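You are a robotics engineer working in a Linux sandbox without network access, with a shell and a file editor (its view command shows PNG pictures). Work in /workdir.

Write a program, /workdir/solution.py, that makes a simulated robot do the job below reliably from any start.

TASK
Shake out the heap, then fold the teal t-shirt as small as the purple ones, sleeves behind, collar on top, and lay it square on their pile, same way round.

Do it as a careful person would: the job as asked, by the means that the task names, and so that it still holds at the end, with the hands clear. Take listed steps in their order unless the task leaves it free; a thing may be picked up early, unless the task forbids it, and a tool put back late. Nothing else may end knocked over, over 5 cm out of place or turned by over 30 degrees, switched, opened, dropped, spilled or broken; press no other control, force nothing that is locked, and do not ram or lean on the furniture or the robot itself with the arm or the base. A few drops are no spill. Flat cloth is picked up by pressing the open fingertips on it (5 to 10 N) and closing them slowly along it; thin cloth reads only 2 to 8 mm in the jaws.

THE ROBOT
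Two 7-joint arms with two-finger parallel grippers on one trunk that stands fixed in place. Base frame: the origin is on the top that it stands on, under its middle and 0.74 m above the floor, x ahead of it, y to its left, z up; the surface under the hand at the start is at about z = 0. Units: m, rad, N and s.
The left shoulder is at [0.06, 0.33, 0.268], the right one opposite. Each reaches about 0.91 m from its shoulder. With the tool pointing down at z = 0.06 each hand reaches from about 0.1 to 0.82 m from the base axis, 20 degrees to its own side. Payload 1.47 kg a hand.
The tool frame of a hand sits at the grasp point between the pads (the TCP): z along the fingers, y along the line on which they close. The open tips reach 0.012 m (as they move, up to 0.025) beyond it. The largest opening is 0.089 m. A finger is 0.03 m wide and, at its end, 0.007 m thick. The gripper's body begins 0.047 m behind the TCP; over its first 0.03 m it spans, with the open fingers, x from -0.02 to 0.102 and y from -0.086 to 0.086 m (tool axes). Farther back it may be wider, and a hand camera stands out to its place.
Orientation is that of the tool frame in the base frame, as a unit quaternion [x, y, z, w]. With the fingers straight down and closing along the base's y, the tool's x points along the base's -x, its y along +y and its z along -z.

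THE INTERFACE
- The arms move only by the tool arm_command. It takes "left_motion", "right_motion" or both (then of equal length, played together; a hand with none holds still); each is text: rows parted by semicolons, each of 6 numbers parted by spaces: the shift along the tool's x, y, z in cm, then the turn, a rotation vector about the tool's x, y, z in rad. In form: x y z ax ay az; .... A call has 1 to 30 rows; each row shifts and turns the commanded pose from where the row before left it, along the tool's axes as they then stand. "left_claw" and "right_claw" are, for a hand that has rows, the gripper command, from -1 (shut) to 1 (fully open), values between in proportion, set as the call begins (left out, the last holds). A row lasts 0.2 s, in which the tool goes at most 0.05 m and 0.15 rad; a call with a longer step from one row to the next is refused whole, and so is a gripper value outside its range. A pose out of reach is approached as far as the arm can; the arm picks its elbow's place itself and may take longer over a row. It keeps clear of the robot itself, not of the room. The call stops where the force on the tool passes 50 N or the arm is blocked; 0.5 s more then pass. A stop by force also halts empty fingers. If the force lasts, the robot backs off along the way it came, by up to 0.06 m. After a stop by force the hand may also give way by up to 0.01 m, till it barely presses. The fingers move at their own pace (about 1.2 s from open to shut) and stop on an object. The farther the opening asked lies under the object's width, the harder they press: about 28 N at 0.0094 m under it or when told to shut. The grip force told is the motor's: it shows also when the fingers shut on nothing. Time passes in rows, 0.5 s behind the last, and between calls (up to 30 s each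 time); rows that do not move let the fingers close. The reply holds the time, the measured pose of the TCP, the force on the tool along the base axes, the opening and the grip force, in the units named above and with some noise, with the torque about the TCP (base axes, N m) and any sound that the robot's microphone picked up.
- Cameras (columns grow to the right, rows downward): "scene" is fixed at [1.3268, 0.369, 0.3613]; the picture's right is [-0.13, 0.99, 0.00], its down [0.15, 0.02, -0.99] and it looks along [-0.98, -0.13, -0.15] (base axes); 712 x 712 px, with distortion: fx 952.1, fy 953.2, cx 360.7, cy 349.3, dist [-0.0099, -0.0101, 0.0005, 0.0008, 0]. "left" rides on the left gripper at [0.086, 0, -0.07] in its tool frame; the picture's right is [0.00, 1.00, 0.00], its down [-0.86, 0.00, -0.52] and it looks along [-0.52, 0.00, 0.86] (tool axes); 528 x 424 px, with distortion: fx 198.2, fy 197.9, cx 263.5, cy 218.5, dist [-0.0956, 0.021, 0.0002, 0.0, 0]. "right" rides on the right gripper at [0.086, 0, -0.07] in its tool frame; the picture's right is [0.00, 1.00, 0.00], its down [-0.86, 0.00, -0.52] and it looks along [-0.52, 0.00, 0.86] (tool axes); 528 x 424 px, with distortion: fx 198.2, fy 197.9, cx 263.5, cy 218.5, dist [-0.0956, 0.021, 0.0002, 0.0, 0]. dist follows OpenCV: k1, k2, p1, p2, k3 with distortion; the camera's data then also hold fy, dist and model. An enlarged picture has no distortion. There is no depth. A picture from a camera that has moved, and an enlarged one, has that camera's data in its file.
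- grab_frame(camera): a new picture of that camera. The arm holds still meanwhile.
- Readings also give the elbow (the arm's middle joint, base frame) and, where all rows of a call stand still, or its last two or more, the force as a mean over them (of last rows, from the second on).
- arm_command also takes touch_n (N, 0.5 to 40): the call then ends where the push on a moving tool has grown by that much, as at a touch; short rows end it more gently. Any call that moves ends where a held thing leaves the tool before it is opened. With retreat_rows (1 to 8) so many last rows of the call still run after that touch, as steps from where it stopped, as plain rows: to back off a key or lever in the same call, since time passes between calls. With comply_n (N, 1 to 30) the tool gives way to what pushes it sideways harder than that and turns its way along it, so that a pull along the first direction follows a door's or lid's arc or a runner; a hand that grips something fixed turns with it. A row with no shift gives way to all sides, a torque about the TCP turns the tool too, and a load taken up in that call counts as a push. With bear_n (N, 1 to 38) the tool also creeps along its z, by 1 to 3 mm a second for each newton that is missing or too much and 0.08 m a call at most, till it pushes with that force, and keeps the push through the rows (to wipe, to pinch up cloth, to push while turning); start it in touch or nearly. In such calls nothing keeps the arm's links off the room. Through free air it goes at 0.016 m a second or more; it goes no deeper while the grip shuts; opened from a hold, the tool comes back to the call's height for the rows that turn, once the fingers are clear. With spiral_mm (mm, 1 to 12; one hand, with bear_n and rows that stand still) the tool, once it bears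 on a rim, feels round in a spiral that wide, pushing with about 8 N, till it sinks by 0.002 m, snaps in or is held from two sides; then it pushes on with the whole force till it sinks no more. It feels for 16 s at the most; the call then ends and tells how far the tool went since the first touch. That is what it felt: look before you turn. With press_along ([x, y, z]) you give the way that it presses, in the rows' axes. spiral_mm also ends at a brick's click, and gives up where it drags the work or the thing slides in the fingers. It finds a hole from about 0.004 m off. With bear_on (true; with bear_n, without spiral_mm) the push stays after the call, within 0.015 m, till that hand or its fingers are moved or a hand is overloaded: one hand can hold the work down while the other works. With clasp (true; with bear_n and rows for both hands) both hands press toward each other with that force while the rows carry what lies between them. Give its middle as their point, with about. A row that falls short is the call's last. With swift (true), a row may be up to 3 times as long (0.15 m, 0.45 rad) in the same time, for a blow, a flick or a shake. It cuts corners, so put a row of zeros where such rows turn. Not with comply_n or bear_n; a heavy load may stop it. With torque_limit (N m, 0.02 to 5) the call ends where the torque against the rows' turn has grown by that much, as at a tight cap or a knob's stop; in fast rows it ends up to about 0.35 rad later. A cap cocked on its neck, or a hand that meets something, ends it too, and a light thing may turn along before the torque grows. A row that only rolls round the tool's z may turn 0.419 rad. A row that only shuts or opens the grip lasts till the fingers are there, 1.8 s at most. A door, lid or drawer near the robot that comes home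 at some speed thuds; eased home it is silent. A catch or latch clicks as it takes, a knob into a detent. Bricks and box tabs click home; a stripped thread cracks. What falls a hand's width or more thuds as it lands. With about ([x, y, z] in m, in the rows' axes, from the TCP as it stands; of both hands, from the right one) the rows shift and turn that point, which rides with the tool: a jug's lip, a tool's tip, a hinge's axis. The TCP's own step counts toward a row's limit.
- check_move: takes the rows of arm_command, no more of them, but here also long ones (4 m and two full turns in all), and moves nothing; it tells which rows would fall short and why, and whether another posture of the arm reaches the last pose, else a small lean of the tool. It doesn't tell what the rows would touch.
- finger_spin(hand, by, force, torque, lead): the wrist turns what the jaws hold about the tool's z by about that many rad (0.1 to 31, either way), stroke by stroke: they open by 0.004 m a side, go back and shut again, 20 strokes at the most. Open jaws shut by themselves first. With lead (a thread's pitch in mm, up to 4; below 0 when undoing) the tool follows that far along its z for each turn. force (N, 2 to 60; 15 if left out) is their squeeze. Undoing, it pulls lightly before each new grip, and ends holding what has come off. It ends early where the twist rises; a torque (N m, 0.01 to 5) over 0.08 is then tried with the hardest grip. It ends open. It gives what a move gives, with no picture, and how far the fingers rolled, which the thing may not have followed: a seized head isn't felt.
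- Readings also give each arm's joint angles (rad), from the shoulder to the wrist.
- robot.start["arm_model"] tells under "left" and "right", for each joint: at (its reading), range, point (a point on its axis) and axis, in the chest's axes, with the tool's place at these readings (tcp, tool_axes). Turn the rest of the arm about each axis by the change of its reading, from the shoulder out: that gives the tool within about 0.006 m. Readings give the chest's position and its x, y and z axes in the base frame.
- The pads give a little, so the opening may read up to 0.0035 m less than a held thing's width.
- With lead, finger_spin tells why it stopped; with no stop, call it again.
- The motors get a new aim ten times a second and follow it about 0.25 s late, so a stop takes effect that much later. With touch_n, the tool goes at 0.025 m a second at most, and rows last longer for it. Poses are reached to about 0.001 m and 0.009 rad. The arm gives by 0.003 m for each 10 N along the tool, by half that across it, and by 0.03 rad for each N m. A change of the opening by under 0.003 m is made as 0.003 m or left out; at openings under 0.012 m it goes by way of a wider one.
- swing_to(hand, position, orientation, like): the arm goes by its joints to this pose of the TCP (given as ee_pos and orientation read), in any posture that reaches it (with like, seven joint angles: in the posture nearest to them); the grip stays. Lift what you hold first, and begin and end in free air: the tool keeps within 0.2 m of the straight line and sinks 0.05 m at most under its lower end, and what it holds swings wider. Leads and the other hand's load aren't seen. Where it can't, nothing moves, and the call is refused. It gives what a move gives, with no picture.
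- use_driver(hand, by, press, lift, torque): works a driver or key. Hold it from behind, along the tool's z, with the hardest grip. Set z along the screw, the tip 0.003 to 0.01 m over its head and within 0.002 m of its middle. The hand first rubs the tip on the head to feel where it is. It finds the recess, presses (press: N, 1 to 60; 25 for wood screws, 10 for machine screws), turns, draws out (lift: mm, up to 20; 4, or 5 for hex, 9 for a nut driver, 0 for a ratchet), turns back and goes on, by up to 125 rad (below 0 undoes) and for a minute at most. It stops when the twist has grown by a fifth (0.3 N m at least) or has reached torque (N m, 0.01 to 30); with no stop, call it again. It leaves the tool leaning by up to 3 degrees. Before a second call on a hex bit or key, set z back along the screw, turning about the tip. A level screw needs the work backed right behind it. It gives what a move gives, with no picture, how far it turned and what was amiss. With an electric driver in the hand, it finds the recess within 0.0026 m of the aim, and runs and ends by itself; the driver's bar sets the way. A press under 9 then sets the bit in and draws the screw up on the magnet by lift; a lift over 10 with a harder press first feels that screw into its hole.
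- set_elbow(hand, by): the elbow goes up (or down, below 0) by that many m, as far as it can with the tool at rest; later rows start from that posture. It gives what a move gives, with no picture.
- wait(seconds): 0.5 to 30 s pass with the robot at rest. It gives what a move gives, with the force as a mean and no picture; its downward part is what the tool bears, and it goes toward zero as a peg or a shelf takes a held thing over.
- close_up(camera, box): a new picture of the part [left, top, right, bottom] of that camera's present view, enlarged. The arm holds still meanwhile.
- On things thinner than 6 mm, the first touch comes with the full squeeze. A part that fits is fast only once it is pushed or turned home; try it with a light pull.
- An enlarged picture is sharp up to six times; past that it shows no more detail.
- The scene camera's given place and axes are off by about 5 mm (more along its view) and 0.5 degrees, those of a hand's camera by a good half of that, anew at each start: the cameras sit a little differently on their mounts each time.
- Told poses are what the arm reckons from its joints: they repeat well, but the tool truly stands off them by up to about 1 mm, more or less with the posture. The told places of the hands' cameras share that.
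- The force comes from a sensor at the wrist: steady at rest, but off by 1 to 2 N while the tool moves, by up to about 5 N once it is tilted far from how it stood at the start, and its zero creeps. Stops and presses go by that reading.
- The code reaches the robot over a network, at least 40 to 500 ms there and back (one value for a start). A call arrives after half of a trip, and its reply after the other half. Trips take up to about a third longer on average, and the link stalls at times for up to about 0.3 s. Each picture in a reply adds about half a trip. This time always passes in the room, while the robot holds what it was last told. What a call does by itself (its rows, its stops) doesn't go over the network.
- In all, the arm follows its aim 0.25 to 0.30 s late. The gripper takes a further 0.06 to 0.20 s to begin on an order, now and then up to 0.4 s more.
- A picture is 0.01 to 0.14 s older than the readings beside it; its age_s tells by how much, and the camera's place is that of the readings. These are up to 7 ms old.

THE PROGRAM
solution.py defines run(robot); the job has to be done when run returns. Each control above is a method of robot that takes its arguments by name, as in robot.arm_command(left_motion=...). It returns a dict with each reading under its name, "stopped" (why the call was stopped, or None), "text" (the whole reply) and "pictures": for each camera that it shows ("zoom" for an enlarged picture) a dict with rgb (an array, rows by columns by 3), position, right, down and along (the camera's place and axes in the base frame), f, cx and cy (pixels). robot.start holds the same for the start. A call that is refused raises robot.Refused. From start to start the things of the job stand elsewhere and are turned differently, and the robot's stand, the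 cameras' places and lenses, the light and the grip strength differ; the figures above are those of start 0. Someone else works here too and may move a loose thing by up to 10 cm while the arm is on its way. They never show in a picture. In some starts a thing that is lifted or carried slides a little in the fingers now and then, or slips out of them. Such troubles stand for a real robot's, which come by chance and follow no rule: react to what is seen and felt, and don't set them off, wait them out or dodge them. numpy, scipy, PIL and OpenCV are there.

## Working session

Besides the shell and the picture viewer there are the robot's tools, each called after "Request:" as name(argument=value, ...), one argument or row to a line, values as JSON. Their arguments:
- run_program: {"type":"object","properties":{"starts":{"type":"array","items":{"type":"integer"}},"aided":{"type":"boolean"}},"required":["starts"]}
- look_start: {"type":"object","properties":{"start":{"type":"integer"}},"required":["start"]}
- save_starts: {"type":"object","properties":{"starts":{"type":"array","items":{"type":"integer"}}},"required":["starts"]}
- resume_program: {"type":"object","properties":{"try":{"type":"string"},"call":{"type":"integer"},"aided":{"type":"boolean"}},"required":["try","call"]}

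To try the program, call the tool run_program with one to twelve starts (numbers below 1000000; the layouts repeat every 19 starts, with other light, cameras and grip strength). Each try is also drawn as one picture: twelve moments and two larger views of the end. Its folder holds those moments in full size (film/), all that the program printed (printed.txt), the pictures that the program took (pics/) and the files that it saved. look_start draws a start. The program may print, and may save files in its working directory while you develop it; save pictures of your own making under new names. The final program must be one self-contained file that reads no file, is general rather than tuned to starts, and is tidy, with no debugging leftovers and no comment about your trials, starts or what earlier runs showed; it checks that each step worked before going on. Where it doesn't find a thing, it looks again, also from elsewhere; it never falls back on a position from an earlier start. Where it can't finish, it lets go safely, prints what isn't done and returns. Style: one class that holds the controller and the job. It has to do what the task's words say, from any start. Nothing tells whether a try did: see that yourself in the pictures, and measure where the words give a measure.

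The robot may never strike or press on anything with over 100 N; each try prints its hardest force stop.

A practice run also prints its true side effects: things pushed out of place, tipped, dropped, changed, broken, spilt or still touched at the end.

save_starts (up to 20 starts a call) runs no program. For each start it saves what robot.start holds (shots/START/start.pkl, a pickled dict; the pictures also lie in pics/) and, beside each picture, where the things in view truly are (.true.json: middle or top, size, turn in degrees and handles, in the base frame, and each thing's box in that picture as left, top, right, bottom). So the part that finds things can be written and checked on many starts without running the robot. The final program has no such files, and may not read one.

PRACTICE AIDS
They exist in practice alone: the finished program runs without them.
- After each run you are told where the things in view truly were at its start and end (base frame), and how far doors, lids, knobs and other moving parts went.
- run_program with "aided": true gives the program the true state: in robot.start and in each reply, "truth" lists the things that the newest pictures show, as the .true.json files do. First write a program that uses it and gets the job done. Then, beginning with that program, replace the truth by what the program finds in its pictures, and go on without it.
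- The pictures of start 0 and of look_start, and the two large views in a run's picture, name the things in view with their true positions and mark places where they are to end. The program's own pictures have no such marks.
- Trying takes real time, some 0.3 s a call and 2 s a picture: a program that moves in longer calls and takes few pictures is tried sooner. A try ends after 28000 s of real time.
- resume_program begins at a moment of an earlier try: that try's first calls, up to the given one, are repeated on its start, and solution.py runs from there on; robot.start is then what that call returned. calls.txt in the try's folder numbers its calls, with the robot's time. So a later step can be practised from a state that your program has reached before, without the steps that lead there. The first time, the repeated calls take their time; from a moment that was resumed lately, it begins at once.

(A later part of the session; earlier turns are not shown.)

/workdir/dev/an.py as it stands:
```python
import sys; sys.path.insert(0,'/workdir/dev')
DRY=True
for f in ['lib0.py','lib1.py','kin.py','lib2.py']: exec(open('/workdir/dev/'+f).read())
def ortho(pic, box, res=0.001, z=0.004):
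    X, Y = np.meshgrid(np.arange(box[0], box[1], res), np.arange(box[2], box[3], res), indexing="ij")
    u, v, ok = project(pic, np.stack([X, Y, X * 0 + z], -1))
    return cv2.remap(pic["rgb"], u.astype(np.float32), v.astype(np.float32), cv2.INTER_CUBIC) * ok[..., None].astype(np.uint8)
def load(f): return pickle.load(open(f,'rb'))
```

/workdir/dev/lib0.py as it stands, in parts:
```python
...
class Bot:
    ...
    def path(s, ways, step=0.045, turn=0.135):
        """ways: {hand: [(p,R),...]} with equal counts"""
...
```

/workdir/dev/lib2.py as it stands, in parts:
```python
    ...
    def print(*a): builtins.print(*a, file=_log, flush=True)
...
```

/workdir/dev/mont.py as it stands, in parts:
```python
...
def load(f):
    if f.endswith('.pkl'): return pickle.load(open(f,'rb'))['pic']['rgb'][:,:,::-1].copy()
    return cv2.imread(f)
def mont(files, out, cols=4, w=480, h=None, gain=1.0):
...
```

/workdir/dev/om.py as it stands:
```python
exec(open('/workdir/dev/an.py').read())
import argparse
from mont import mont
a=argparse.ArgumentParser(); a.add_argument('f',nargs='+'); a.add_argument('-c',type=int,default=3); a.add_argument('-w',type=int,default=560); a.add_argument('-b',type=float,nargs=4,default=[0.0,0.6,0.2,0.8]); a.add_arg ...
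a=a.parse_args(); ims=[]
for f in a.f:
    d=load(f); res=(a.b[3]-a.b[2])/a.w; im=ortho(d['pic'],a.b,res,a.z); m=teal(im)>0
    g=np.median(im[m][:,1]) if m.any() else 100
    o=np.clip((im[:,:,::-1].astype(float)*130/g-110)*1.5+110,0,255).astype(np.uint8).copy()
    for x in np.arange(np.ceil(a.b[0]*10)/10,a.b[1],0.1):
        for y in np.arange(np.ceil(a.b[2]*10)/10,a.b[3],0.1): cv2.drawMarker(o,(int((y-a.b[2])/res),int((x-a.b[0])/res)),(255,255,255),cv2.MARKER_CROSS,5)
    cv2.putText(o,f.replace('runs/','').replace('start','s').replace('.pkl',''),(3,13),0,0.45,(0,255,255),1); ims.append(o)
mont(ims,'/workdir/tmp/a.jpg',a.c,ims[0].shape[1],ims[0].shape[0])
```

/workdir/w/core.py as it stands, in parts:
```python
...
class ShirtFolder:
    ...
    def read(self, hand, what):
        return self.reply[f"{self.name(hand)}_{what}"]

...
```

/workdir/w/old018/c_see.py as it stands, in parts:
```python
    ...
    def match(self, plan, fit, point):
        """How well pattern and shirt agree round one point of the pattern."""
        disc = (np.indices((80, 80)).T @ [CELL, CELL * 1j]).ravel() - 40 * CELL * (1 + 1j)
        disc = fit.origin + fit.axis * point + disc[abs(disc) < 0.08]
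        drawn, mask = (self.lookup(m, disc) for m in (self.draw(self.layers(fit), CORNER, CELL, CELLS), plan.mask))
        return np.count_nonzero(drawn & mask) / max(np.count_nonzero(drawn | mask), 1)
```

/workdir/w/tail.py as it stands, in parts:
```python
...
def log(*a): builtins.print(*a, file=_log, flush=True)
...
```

```bash
cd /workdir; R=runs/019_start; python3 dev/om.py ${R}0/v_{05,06,12,13,14,15}.pkl ${R}10/v_0{3,4,5,6,7,8}.pkl ${R}11/v_0{4,5,6,7,8,9}.pkl ${R}8/v_{09,10,11,12,13,14}.pkl ${R}9/v_{06,07,08,09,10,11}.pkl -c 6 -w 320 -b 0.02 0.62 0.2 0.82
```

```text
(no output)
```

View /workdir/tmp/a.jpg

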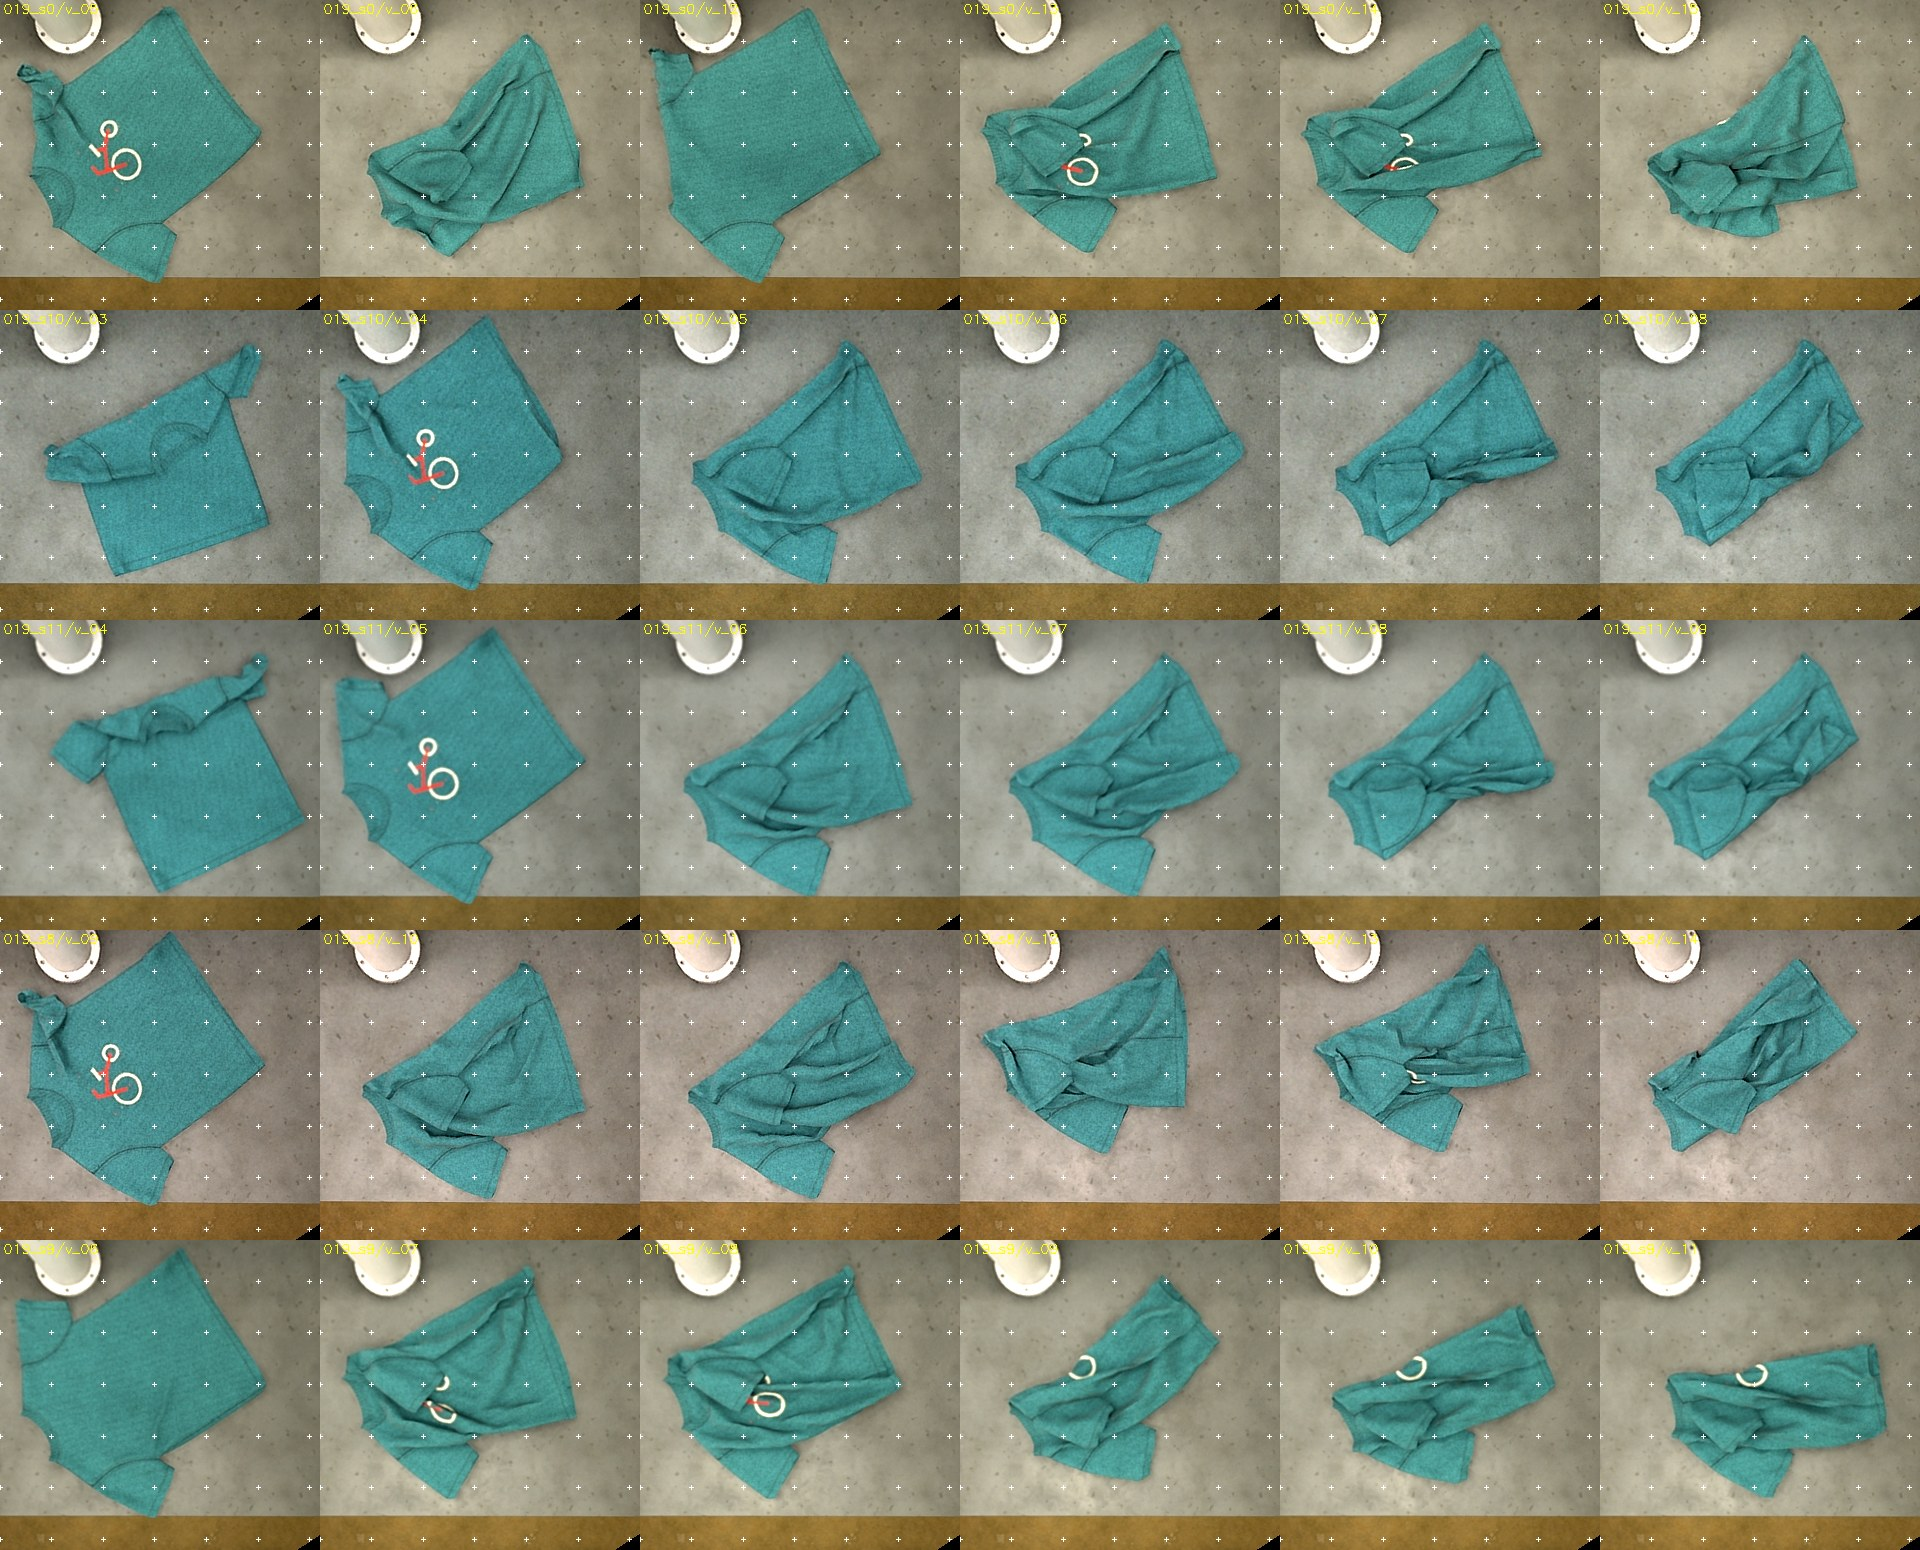

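```bash
cd /workdir; cat > tmp/wd.py <<'E'
import re,sys,glob
for f in sorted(glob.glob('runs/%s_start*/log.txt'%sys.argv[1])):
    L=open(f).read().split('\n'); out=[]; ctx=''
    for i,l in enumerate(L):
        m=re.match(r'> (drag|spread|smooth|fold_second_side|fold_in_half|lay_on_pile)',l)
        if m:
            ctx=m[1][:2] if m[1]!='spread' else ('LL' if ' 0.367 ' in l else 'side' if '(0.170,0.255)' in l else 'ends')
            if m[1]=='fold_in_half': ctx='half'
        if l.startswith('> pinch'):
            ws=[]; prev={}
            for k in L[i+1:]:
                m=re.match(r'  #\d+ t=\S+ (\w+) (\w) p=\[ *(\S+) +(\S+) +([\d.]+) *\].* w=([\d.]+)',k)
                if not m: break
                w=float(m[6]); z=float(m[5])
                if prev.get(m[2],0)>0.03 and w<0.02: ws.append('%s%.1f/%.0f'%(m[2],w*1000,z*1000))
                prev[m[2]]=w
            out.append(ctx+':'+','.join(ws))
    print(f[9:-8],' '.join(o for o in out if o[:2] not in sys.argv[2:]))
E
python3 tmp/wd.py 019 dr
```

```text
start0 ends:r2.1/31,l2.1/29 ends:r2.4/28,l2.4/28 side:r2.4/29,l2.1/27 LL:r2.1/29,l2.4/28 ends:r2.7/29,l2.1/29 ends:r2.7/28,l0.0/29,l1.5/29 side:r3.6/30,l2.1/27 LL:r2.1/30,l1.5/27 sm:l1.5/27 LL:r2.4/30,l2.1/27
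start1 ends:r2.8/30,l0.0/29,l0.0/28,l0.0/28 ends:r2.8/30,l0.0/28,l0.0/28,l0.0/28 ends:r3.1/29,l0.0/30,l0.0/30,l0.0/30 ends:r3.1/27,l0.0/29,l2.0/30 ends:r2.8/29,l2.5/27
start10 ends:r3.2/30,l2.4/28 side:r2.8/28,l2.4/27 LL:r2.0/30,l3.2/28 sm:l2.4/27 fo:l2.8/27 fo:l2.4/27 half:r3.6/30,l2.8/30 la:r7.6/32,l5.2/35
start11 ends:r3.3/29,l0.0/29,l1.7/29 ends:r2.3/29,l2.0/28 side:r2.3/28,l2.3/28 LL:r3.3/30,l2.0/27 sm:l2.0/28 fo:l2.0/28 fo:l2.3/29 half:r0.0/29,r0.0/29,r1.3/30,l4.0/31 ends:r3.6/29,l0.0/31,l0.0/30,l0.0/32 ends:r2.6/30,l0.0/31,l4.0/31 side:r2.0/30,l2.0/27
start13 ends:r2.8/29,l1.9/28 side:r2.8/29,l2.5/27 sm:l1.9/29 LL:r1.9/28,l1.9/28 sm:l1.9/27 fo:l1.9/27 fo:l2.8/29 half:r1.9/30,l2.5/29 la:r4.7/36,l1.9/35
start2 ends:r3.2/26,l2.4/27 ends:r3.2/29,l2.4/27 side:r2.7/30,l2.4/27 ends:r2.4/29,l2.4/32 ends:r2.7/29,l2.4/27 side:r4.0/30,l2.4/27 sm:l2.4/27 sm:l2.4/27
start3 ends:r3.2/28,l2.0/27 ends:r2.8/29,l2.0/27 side:r2.4/28,l2.4/27 LL:r3.6/32,l3.2/29 LL:r2.4/28,l0.0/26,l0.4/26,l2.0/27 ends:r2.4/28,l2.4/28 ends:r2.0/29,l2.0/27
start4 ends:r2.0/29,l2.4/28 ends:r2.0/29,l2.4/27 ends:r2.0/29,l2.0/29 ends:r2.4/29,l2.4/27 ends:r2.0/29,l2.8/29
start5 ends:r3.5/30,l2.4/29 ends:r3.5/29,l2.9/27 ends:r2.9/29,l2.9/30 side:r2.4/30,l2.9/27 LL:r4.0/30,l3.5/27 sm:l3.2/27 sm:l3.5/27 sm:l3.5/27 sm:l3.5/27
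start6 ends:r2.8/28,l2.4/28 side:r2.4/28,l2.4/27 LL:r2.1/30,l2.4/27 sm:l2.4/27 LL:r0.0/30,r4.9/29,l2.4/26 ends:r2.4/29,l2.4/28 ends:r2.4/28,l2.8/28 ends:r2.1/29,l2.4/29
start8 ends:r2.4/29,l2.4/28 ends:r3.3/30,l2.7/27 ends:r2.7/29,l2.4/27 side:r2.4/28,l2.1/27 LL:r3.6/30,l2.4/27 sm:l2.4/27 LL:r2.4/29,l2.4/28 sm:l2.7/27 LL:r2.7/33,l2.7/27
start9 ends:r2.5/28,l3.1/27 side:r2.5/30,l2.5/28 sm:l2.5/27 LL:r2.0/30,l2.0/28 sm:l2.5/28 LL:r2.5/31,l2.0/28 sm:l2.8/28 sm:l2.8/27 sm:l2.8/28 ends:r3.1/29,l2.0/33 ends:r2.8/29,l2.0/27 side:r2.0/30,l3.1/28 sm:l3.1/29 sm:l2.8/29 sm:l3.1/29 sm:l3.6/29
```

```bash
cd /workdir; R=runs/019_start; python3 dev/om.py ${R}13/v_0{3,5,6,7,8,9}.pkl ${R}13/v_11.pkl ${R}10/v_10.pkl ${R}1/v_0{2,4,6}.pkl ${R}8/v_01.pkl ${R}2/v_{03,04,05}.pkl ${R}3/v_{05}.pkl ${R}11/v_{13,14}.pkl ${R}4/v_0{3,4}.pkl  -c 6 -w 320 -b 0.02 0.62 0.2 0.82 2>&1 | tail -1;  python3 dev/om.py ${R}13/v_0{3,5,6,7,8,9}.pkl ${R}13/v_11.pkl ${R}10/v_10.pkl ${R}1/v_0{2,4,6}.pkl ${R}8/v_01.pkl ${R}2/v_{03,04,05}.pkl ${R}3/v_05.pkl ${R}11/v_{13,14}.pkl  -c 6 -w 320 -b 0.02 0.62 0.2 0.82
```

```text
FileNotFoundError: [Errno 2] No such file or directory: 'runs/019_start3/v_{05}.pkl'
```

View /workdir/tmp/a.jpg

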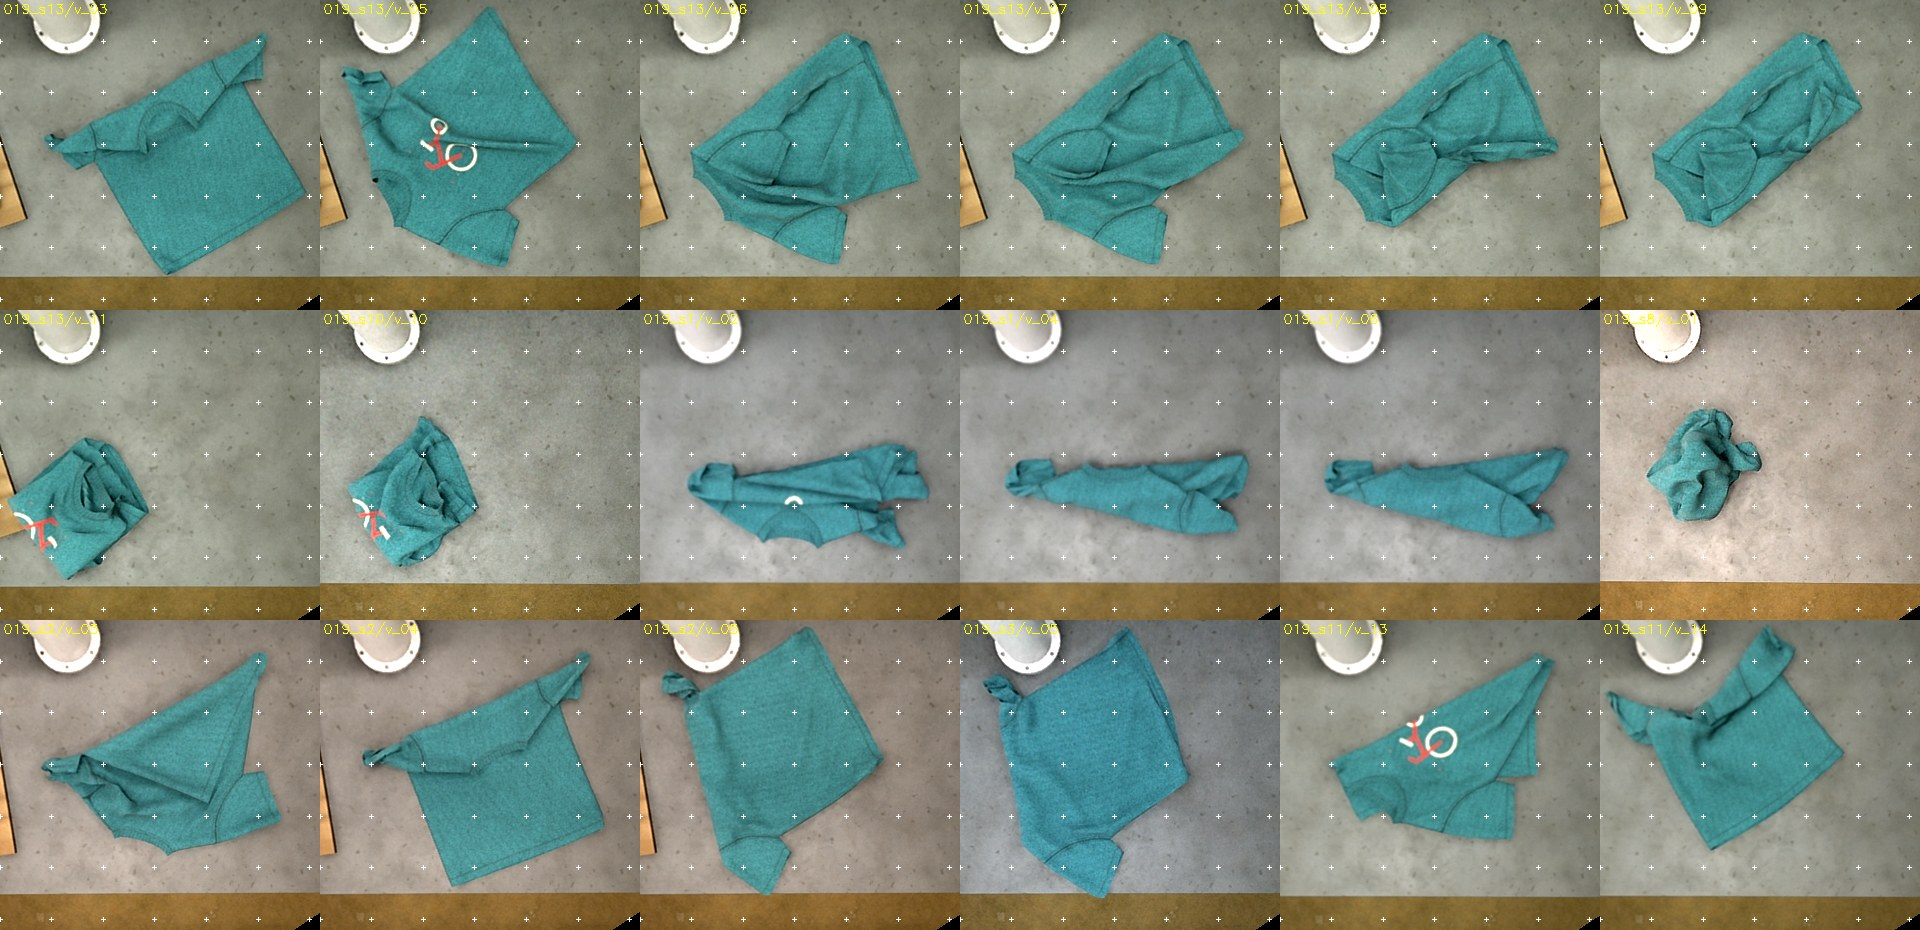

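```bash
cd /workdir; sed -n '/v_04/,/v_05/p' runs/019_start1/log.txt | cut -c1-135 | head -24; for s in 0 9 10 11 13 5 8; do grep -h "PIC" runs/019_start$s/log.txt | awk '{printf "%s%s ", $3,$1}' | cut -c1-170; echo; done; tail -25 runs/019_start13/log.txt | cut -c1-160 | head -16
```

```text
  #51 PIC v_04 left {'own_corners': [[0.347, 0.718, 0.002], [0.365, 0.532, 0.003], [0.342, 0.299, 0.017], [0.423, 0.726, 0.006]], 'neck
> spread [{1:G((0.355,0.289) in98) 0:G((0.321,0.755) in-70)} 0.457 (0.300,0.300) 2.042] 
> pinch [{1:[(0.355,0.289,0.033 y8 l14@8) (-0.134,0.991)] 0:[(0.321,0.755,0.033 y20 l0@0) (0.337,-0.941)]}] 
  #52 t=93.0/520 swi l p=[0.321 0.755 0.133] F=[0.3 0.2 0.3] w=0.0888 e=[0.12 0.42 0.54] q=[-1.   0.2 -0.   2.1  0.   0.9 -0.7]
  #53 t=95.4/523 swi r p=[0.331 0.286 0.133] F=[ 0.3  0.  -0.6] w=0.0249 e=[ 0.14 -0.11  0.46] q=[ 1.2  0.7 -0.   1.3 -0.2  1.   1.2]
  #54 t=96.9/528 arm l p=[0.321 0.754 0.033] F=[0.4 0.2 0.2] w=0.0356 e=[0.15 0.47 0.52] q=[-1.   0.4 -0.   2.1  0.   0.6 -0.7]
  #54 t=96.9/528 arm r p=[0.355 0.29  0.033] F=[ 0.2 -0.4 -0.8] w=0.0361 e=[ 0.16 -0.09  0.41] q=[ 1.2  0.9 -0.   1.3 -0.2  0.8  1.2]
  #55 t=98.1/536 arm r p=[0.355 0.292 0.029] F=[-0.5  0.2  5.3] w=0.0364 e=[ 0.16 -0.09  0.41] q=[ 1.2  0.9 -0.   1.3 -0.2  0.8  1.2]
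  #56 t=99.7/550 arm r p=[0.354 0.309 0.03 ] F=[-0.3 -1.9  7.1] w=0.0028 e=[ 0.16 -0.08  0.39] q=[ 1.2  1.  -0.   1.2 -0.2  0.8  1.2]
  #57 t=100.9/559 arm l p=[0.322 0.755 0.028] F=[-0.7 -1.2  5.1] w=0.0361 e=[0.15 0.47 0.51] q=[-1.   0.4 -0.   2.1  0.   0.6 -0.7]
  #58 t=102.5/573 arm l p=[0.328 0.74  0.028] F=[-0.6 -0.2  5.8] w=0.0000 e=[0.15 0.46 0.52] q=[-1.   0.4 -0.   2.2  0.   0.6 -0.7]
  #59 t=104.4/585 arm l p=[0.329 0.74  0.029] F=[-0.1  0.7  2.4] w=0.0361 e=[0.15 0.46 0.52] q=[-1.   0.4 -0.   2.2  0.   0.6 -0.7]
  #60 t=106.0/597 arm l p=[0.324 0.745 0.029] F=[ 0.1 -0.2  1.2] w=0.0361 e=[0.15 0.46 0.52] q=[-1.   0.4 -0.   2.1  0.   0.6 -0.7]
  #61 t=107.2/606 arm l p=[0.324 0.746 0.028] F=[-0.5 -0.4  6.5] w=0.0364 e=[0.15 0.47 0.52] q=[-1.   0.4 -0.   2.1  0.   0.6 -0.7]
  #62 t=108.8/619 arm l p=[0.329 0.73  0.028] F=[-1.   0.6  7.3] w=0.0000 e=[0.15 0.46 0.52] q=[-0.9  0.4 -0.   2.2  0.   0.6 -0.7]
  #63 t=111.1/636 arm l p=[0.329 0.73  0.029] F=[-0.2  0.5  1.2] w=0.0361 e=[0.15 0.46 0.52] q=[-0.9  0.4 -0.   2.2  0.   0.6 -0.7]
  #64 t=112.7/649 arm l p=[0.328 0.739 0.029] F=[ 0.1 -0.3  2.2] w=0.0361 e=[0.15 0.46 0.52] q=[-0.9  0.4 -0.1  2.2  0.   0.6 -0.7]
  #65 t=113.9/659 arm l p=[0.328 0.739 0.029] F=[ 0.  -0.8  6.9] w=0.0364 e=[0.15 0.46 0.52] q=[-0.9  0.4 -0.   2.2  0.   0.6 -0.7]
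  #66 t=115.5/672 arm l p=[0.333 0.723 0.028] F=[-0.2  1.6  6. ] w=0.0000 e=[0.15 0.45 0.52] q=[-0.9  0.4 -0.   2.2  0.   0.6 -0.6]
  #67 t=117.7/690 arm l p=[0.333 0.724 0.03 ] F=[-0.3  0.3  1.2] w=0.0361 e=[0.15 0.45 0.52] q=[-0.9  0.4 -0.   2.2  0.   0.6 -0.6]
! pinch failed: the fingers did not catch the cloth
! spread failed: the fingers did not catch the cloth
> recover [] 
  #68 t=118.7/701 arm l p=[0.334 0.723 0.03 ] F=[ 0.3 -0.7  2.5] w=0.0252 e=[0.15 0.45 0.52] q=[-0.9  0.4 -0.   2.2  0.   0.6 -0.6]
v_01#3 v_02#15 v_03#32 v_04#49 v_05#66 v_06#83 v_07#90 v_08#102 v_09#119 v_10#131 v_11#152 v_12#169 v_13#186 v_14#196 v_15#213 v_16#221 

v_01#3 v_02#15 v_03#27 v_04#44 v_05#61 v_06#71 v_07#88 v_08#98 v_09#115 v_10#125 v_11#135 v_12#145 v_13#152 v_14#164 v_15#181 v_16#193 v_17#210 v_18#227 v_19#237 v_20#247

v_01#3 v_02#15 v_03#32 v_04#49 v_05#66 v_06#76 v_07#86 v_08#96 v_09#110 v_10#114 v_11#130 v_12#132 

v_01#3 v_02#15 v_03#36 v_04#53 v_05#70 v_06#87 v_07#97 v_08#107 v_09#117 v_10#144 v_11#168 v_12#180 v_13#201 v_14#218 v_15#225 v_16#238 

v_01#3 v_02#15 v_03#32 v_04#49 v_05#59 v_06#76 v_07#86 v_08#96 v_09#106 v_10#120 v_11#124 v_12#140 

v_01#3 v_02#15 v_03#27 v_04#44 v_05#56 v_06#73 v_07#85 v_08#102 v_09#119 v_10#136 v_11#146 v_12#156 v_13#166 v_14#180 v_15#193 

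v_01#3 v_02#23 v_03#35 v_04#52 v_05#64 v_06#81 v_07#93 v_08#110 v_09#127 v_10#144 v_11#154 v_12#171 v_13#181 v_14#198 v_15#205 v_16#218 

                                 ~~~~^^^
  File "solution.py", line 804, in main
    f.run()
    ~~~~~^^
  File "solution.py", line 740, in run
    self.find_pile()
    ~~~~~~~~~~~~~~^^
  File "solution.py", line 787, in g
    try: r = f(self, *a, **k)
             ~^^^^^^^^^^^^^^^
  File "solution.py", line 398, in find_pile
    plan = self.look_from(AID, xy, 0.34, self.is_purple, PILE_Z)
  File "solution.py", line 373, in look_from
    self.swing(hand, Pose(xy, z, heading, deg(12) * cis(heading)), 0.3 * (hand == MAIN))
    ~~~~~~~~~~^^^^^^^^^^^^^^^^^^^^^^^^^^^^^^^^^^^^^^^^^^^^^^^^^^^^^^^^^^^^^^^^^^^^^^^^^^
  File "solution.py", line 171, in swing
```

View /workdir/runs/019_start13/film.png

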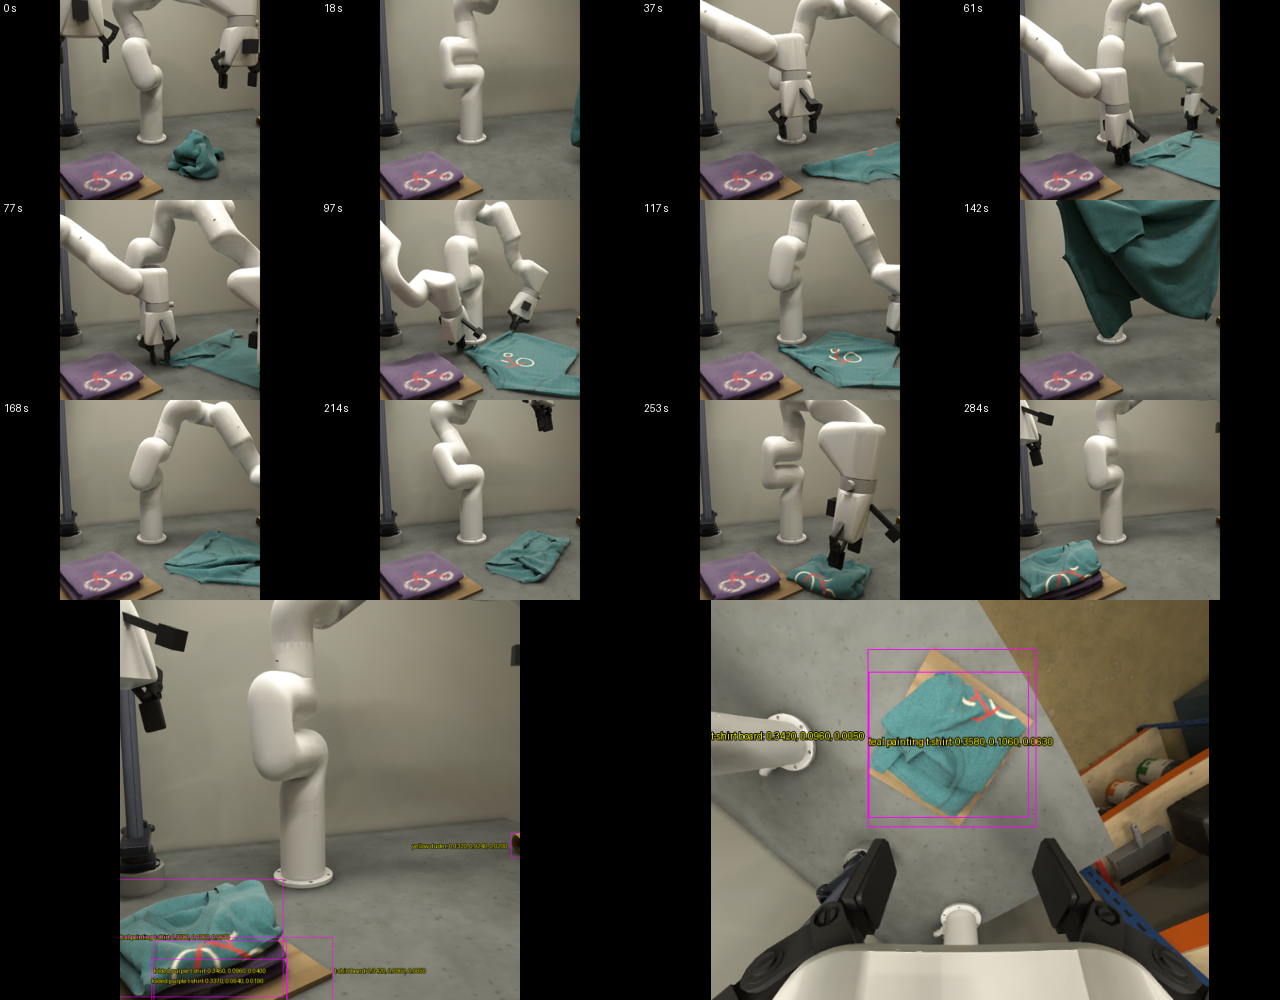

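```bash
cd /workdir; grep -h "PIC" runs/018_start12/log.txt | tail -6 | cut -c1-230;  grep -h "PIC" runs/018_start2/log.txt | sed -n 11,16p | cut -c1-230; ls runs/018_start12/film; python3 - <<'E'
import sys; sys.path.insert(0,'dev')
import cv2,glob,pickle
from mont import mont
ims=[cv2.imread(f) for f in sorted(glob.glob('runs/018_start12/film/*'))[-4:]]
ims=[i[330:640,0:450] if i.shape[0]>700 else i for i in ims]
for f in ['runs/018_start12/v_13.pkl','runs/018_start12/v_12.pkl','runs/018_start4/v_15.pkl','runs/018_start2/v_16.pkl']:
    ims.append(pickle.load(open(f,'rb'))['pic']['rgb'][:,:,::-1].copy())
mont(ims,'tmp/a.jpg',4,480,380)
E
```

```text
  #115 PIC v_09 left {'own_corners': [[0.108, 0.602, 0.018], [0.257, 0.716, 0.003], [0.375, 0.388, 0.021], [0.364, 0.424, 0.01]], 'neck': [0.411, 0.337, 0.002], 'top_z': 0.045, 'lies_open': 0.59}
  #130 PIC v_10 left {'own_corners': [[0.109, 0.607, 0.018], [0.194, 0.653, 0.011], [0.374, 0.389, 0.021], [0.364, 0.424, 0.01]], 'neck': [0.411, 0.337, 0.002], 'top_z': 0.045, 'lies_open': 0.55}
  #142 PIC v_11 right {'own_corners': [[0.254, 0.395, 0.014], [0.331, 0.452, 0.012], [0.405, 0.44, 0.012], [0.368, 0.363, 0.013]], 'neck': [0.324, 0.443, 0.016], 'top_z': 0.039, 'lies_open': 0.32}
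  #146 PIC v_12 left {'own_corners': [[0.254, 0.395, 0.014], [0.331, 0.452, 0.012], [0.405, 0.44, 0.012], [0.368, 0.363, 0.013]], 'neck': [0.324, 0.443, 0.016], 'top_z': 0.039, 'lies_open': 0.32}
  #160 PIC v_13 right {'own_corners': [[0.234, -0.004, 0.064], [0.264, 0.138, 0.045], [0.343, 0.123, 0.061], [0.322, 0.024, 0.059]], 'neck': [0.267, 0.058, 0.057], 'top_z': 0.094, 'lies_open': 0.32}
  #162 PIC v_14 right {'own_corners': [[0.234, -0.004, 0.064], [0.264, 0.138, 0.045], [0.343, 0.123, 0.061], [0.322, 0.024, 0.059]], 'neck': [0.267, 0.058, 0.057], 'top_z': 0.094, 'lies_open': 0.32}
  #130 PIC v_11 left {'own_corners': [[0.116, 0.676, 0.011], [0.288, 0.769, 0.002], [0.553, 0.554, 0.003], [0.395, 0.473, 0.013]], 'neck': [0.395, 0.345, 0.002], 'top_z': 0.027, 'lies_open': 0.75}
  #140 PIC v_12 left {'own_corners': [[0.116, 0.676, 0.012], [0.257, 0.749, 0.023], [0.33, 0.409, 0.024], [0.395, 0.473, 0.013]], 'neck': [0.396, 0.348, 0.002], 'top_z': 0.051, 'lies_open': 0.56}
  #150 PIC v_13 left {'own_corners': [[0.116, 0.676, 0.012], [0.198, 0.704, 0.021], [0.329, 0.41, 0.023], [0.395, 0.473, 0.012]], 'neck': [0.396, 0.348, 0.002], 'top_z': 0.051, 'lies_open': 0.53}
  #162 PIC v_14 right {'own_corners': [[0.343, 0.474, 0.01], [0.434, 0.492, 0.018], [0.391, 0.452, 0.012], [0.407, 0.434, 0.005]], 'neck': [0.367, 0.388, 0.026], 'top_z': 0.053, 'lies_open': 0.29}
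  #164 PIC v_15 right {'own_corners': [[0.343, 0.474, 0.01], [0.434, 0.492, 0.018], [0.391, 0.452, 0.012], [0.407, 0.434, 0.005]], 'neck': [0.367, 0.388, 0.026], 'top_z': 0.053, 'lies_open': 0.29}
  #168 PIC v_16 left {'own_corners': [[0.343, 0.474, 0.01], [0.434, 0.492, 0.018], [0.391, 0.452, 0.012], [0.407, 0.434, 0.005]], 'neck': [0.367, 0.388, 0.026], 'top_z': 0.053, 'lies_open': 0.29}
00_0s.png
01_19s.png
02_44s.png
03_60s.png
04_78s.png
05_109s.png
06_130s.png
07_168s.png
08_199s.png
09_238s.png
10_300s.png
11_346s.png
```

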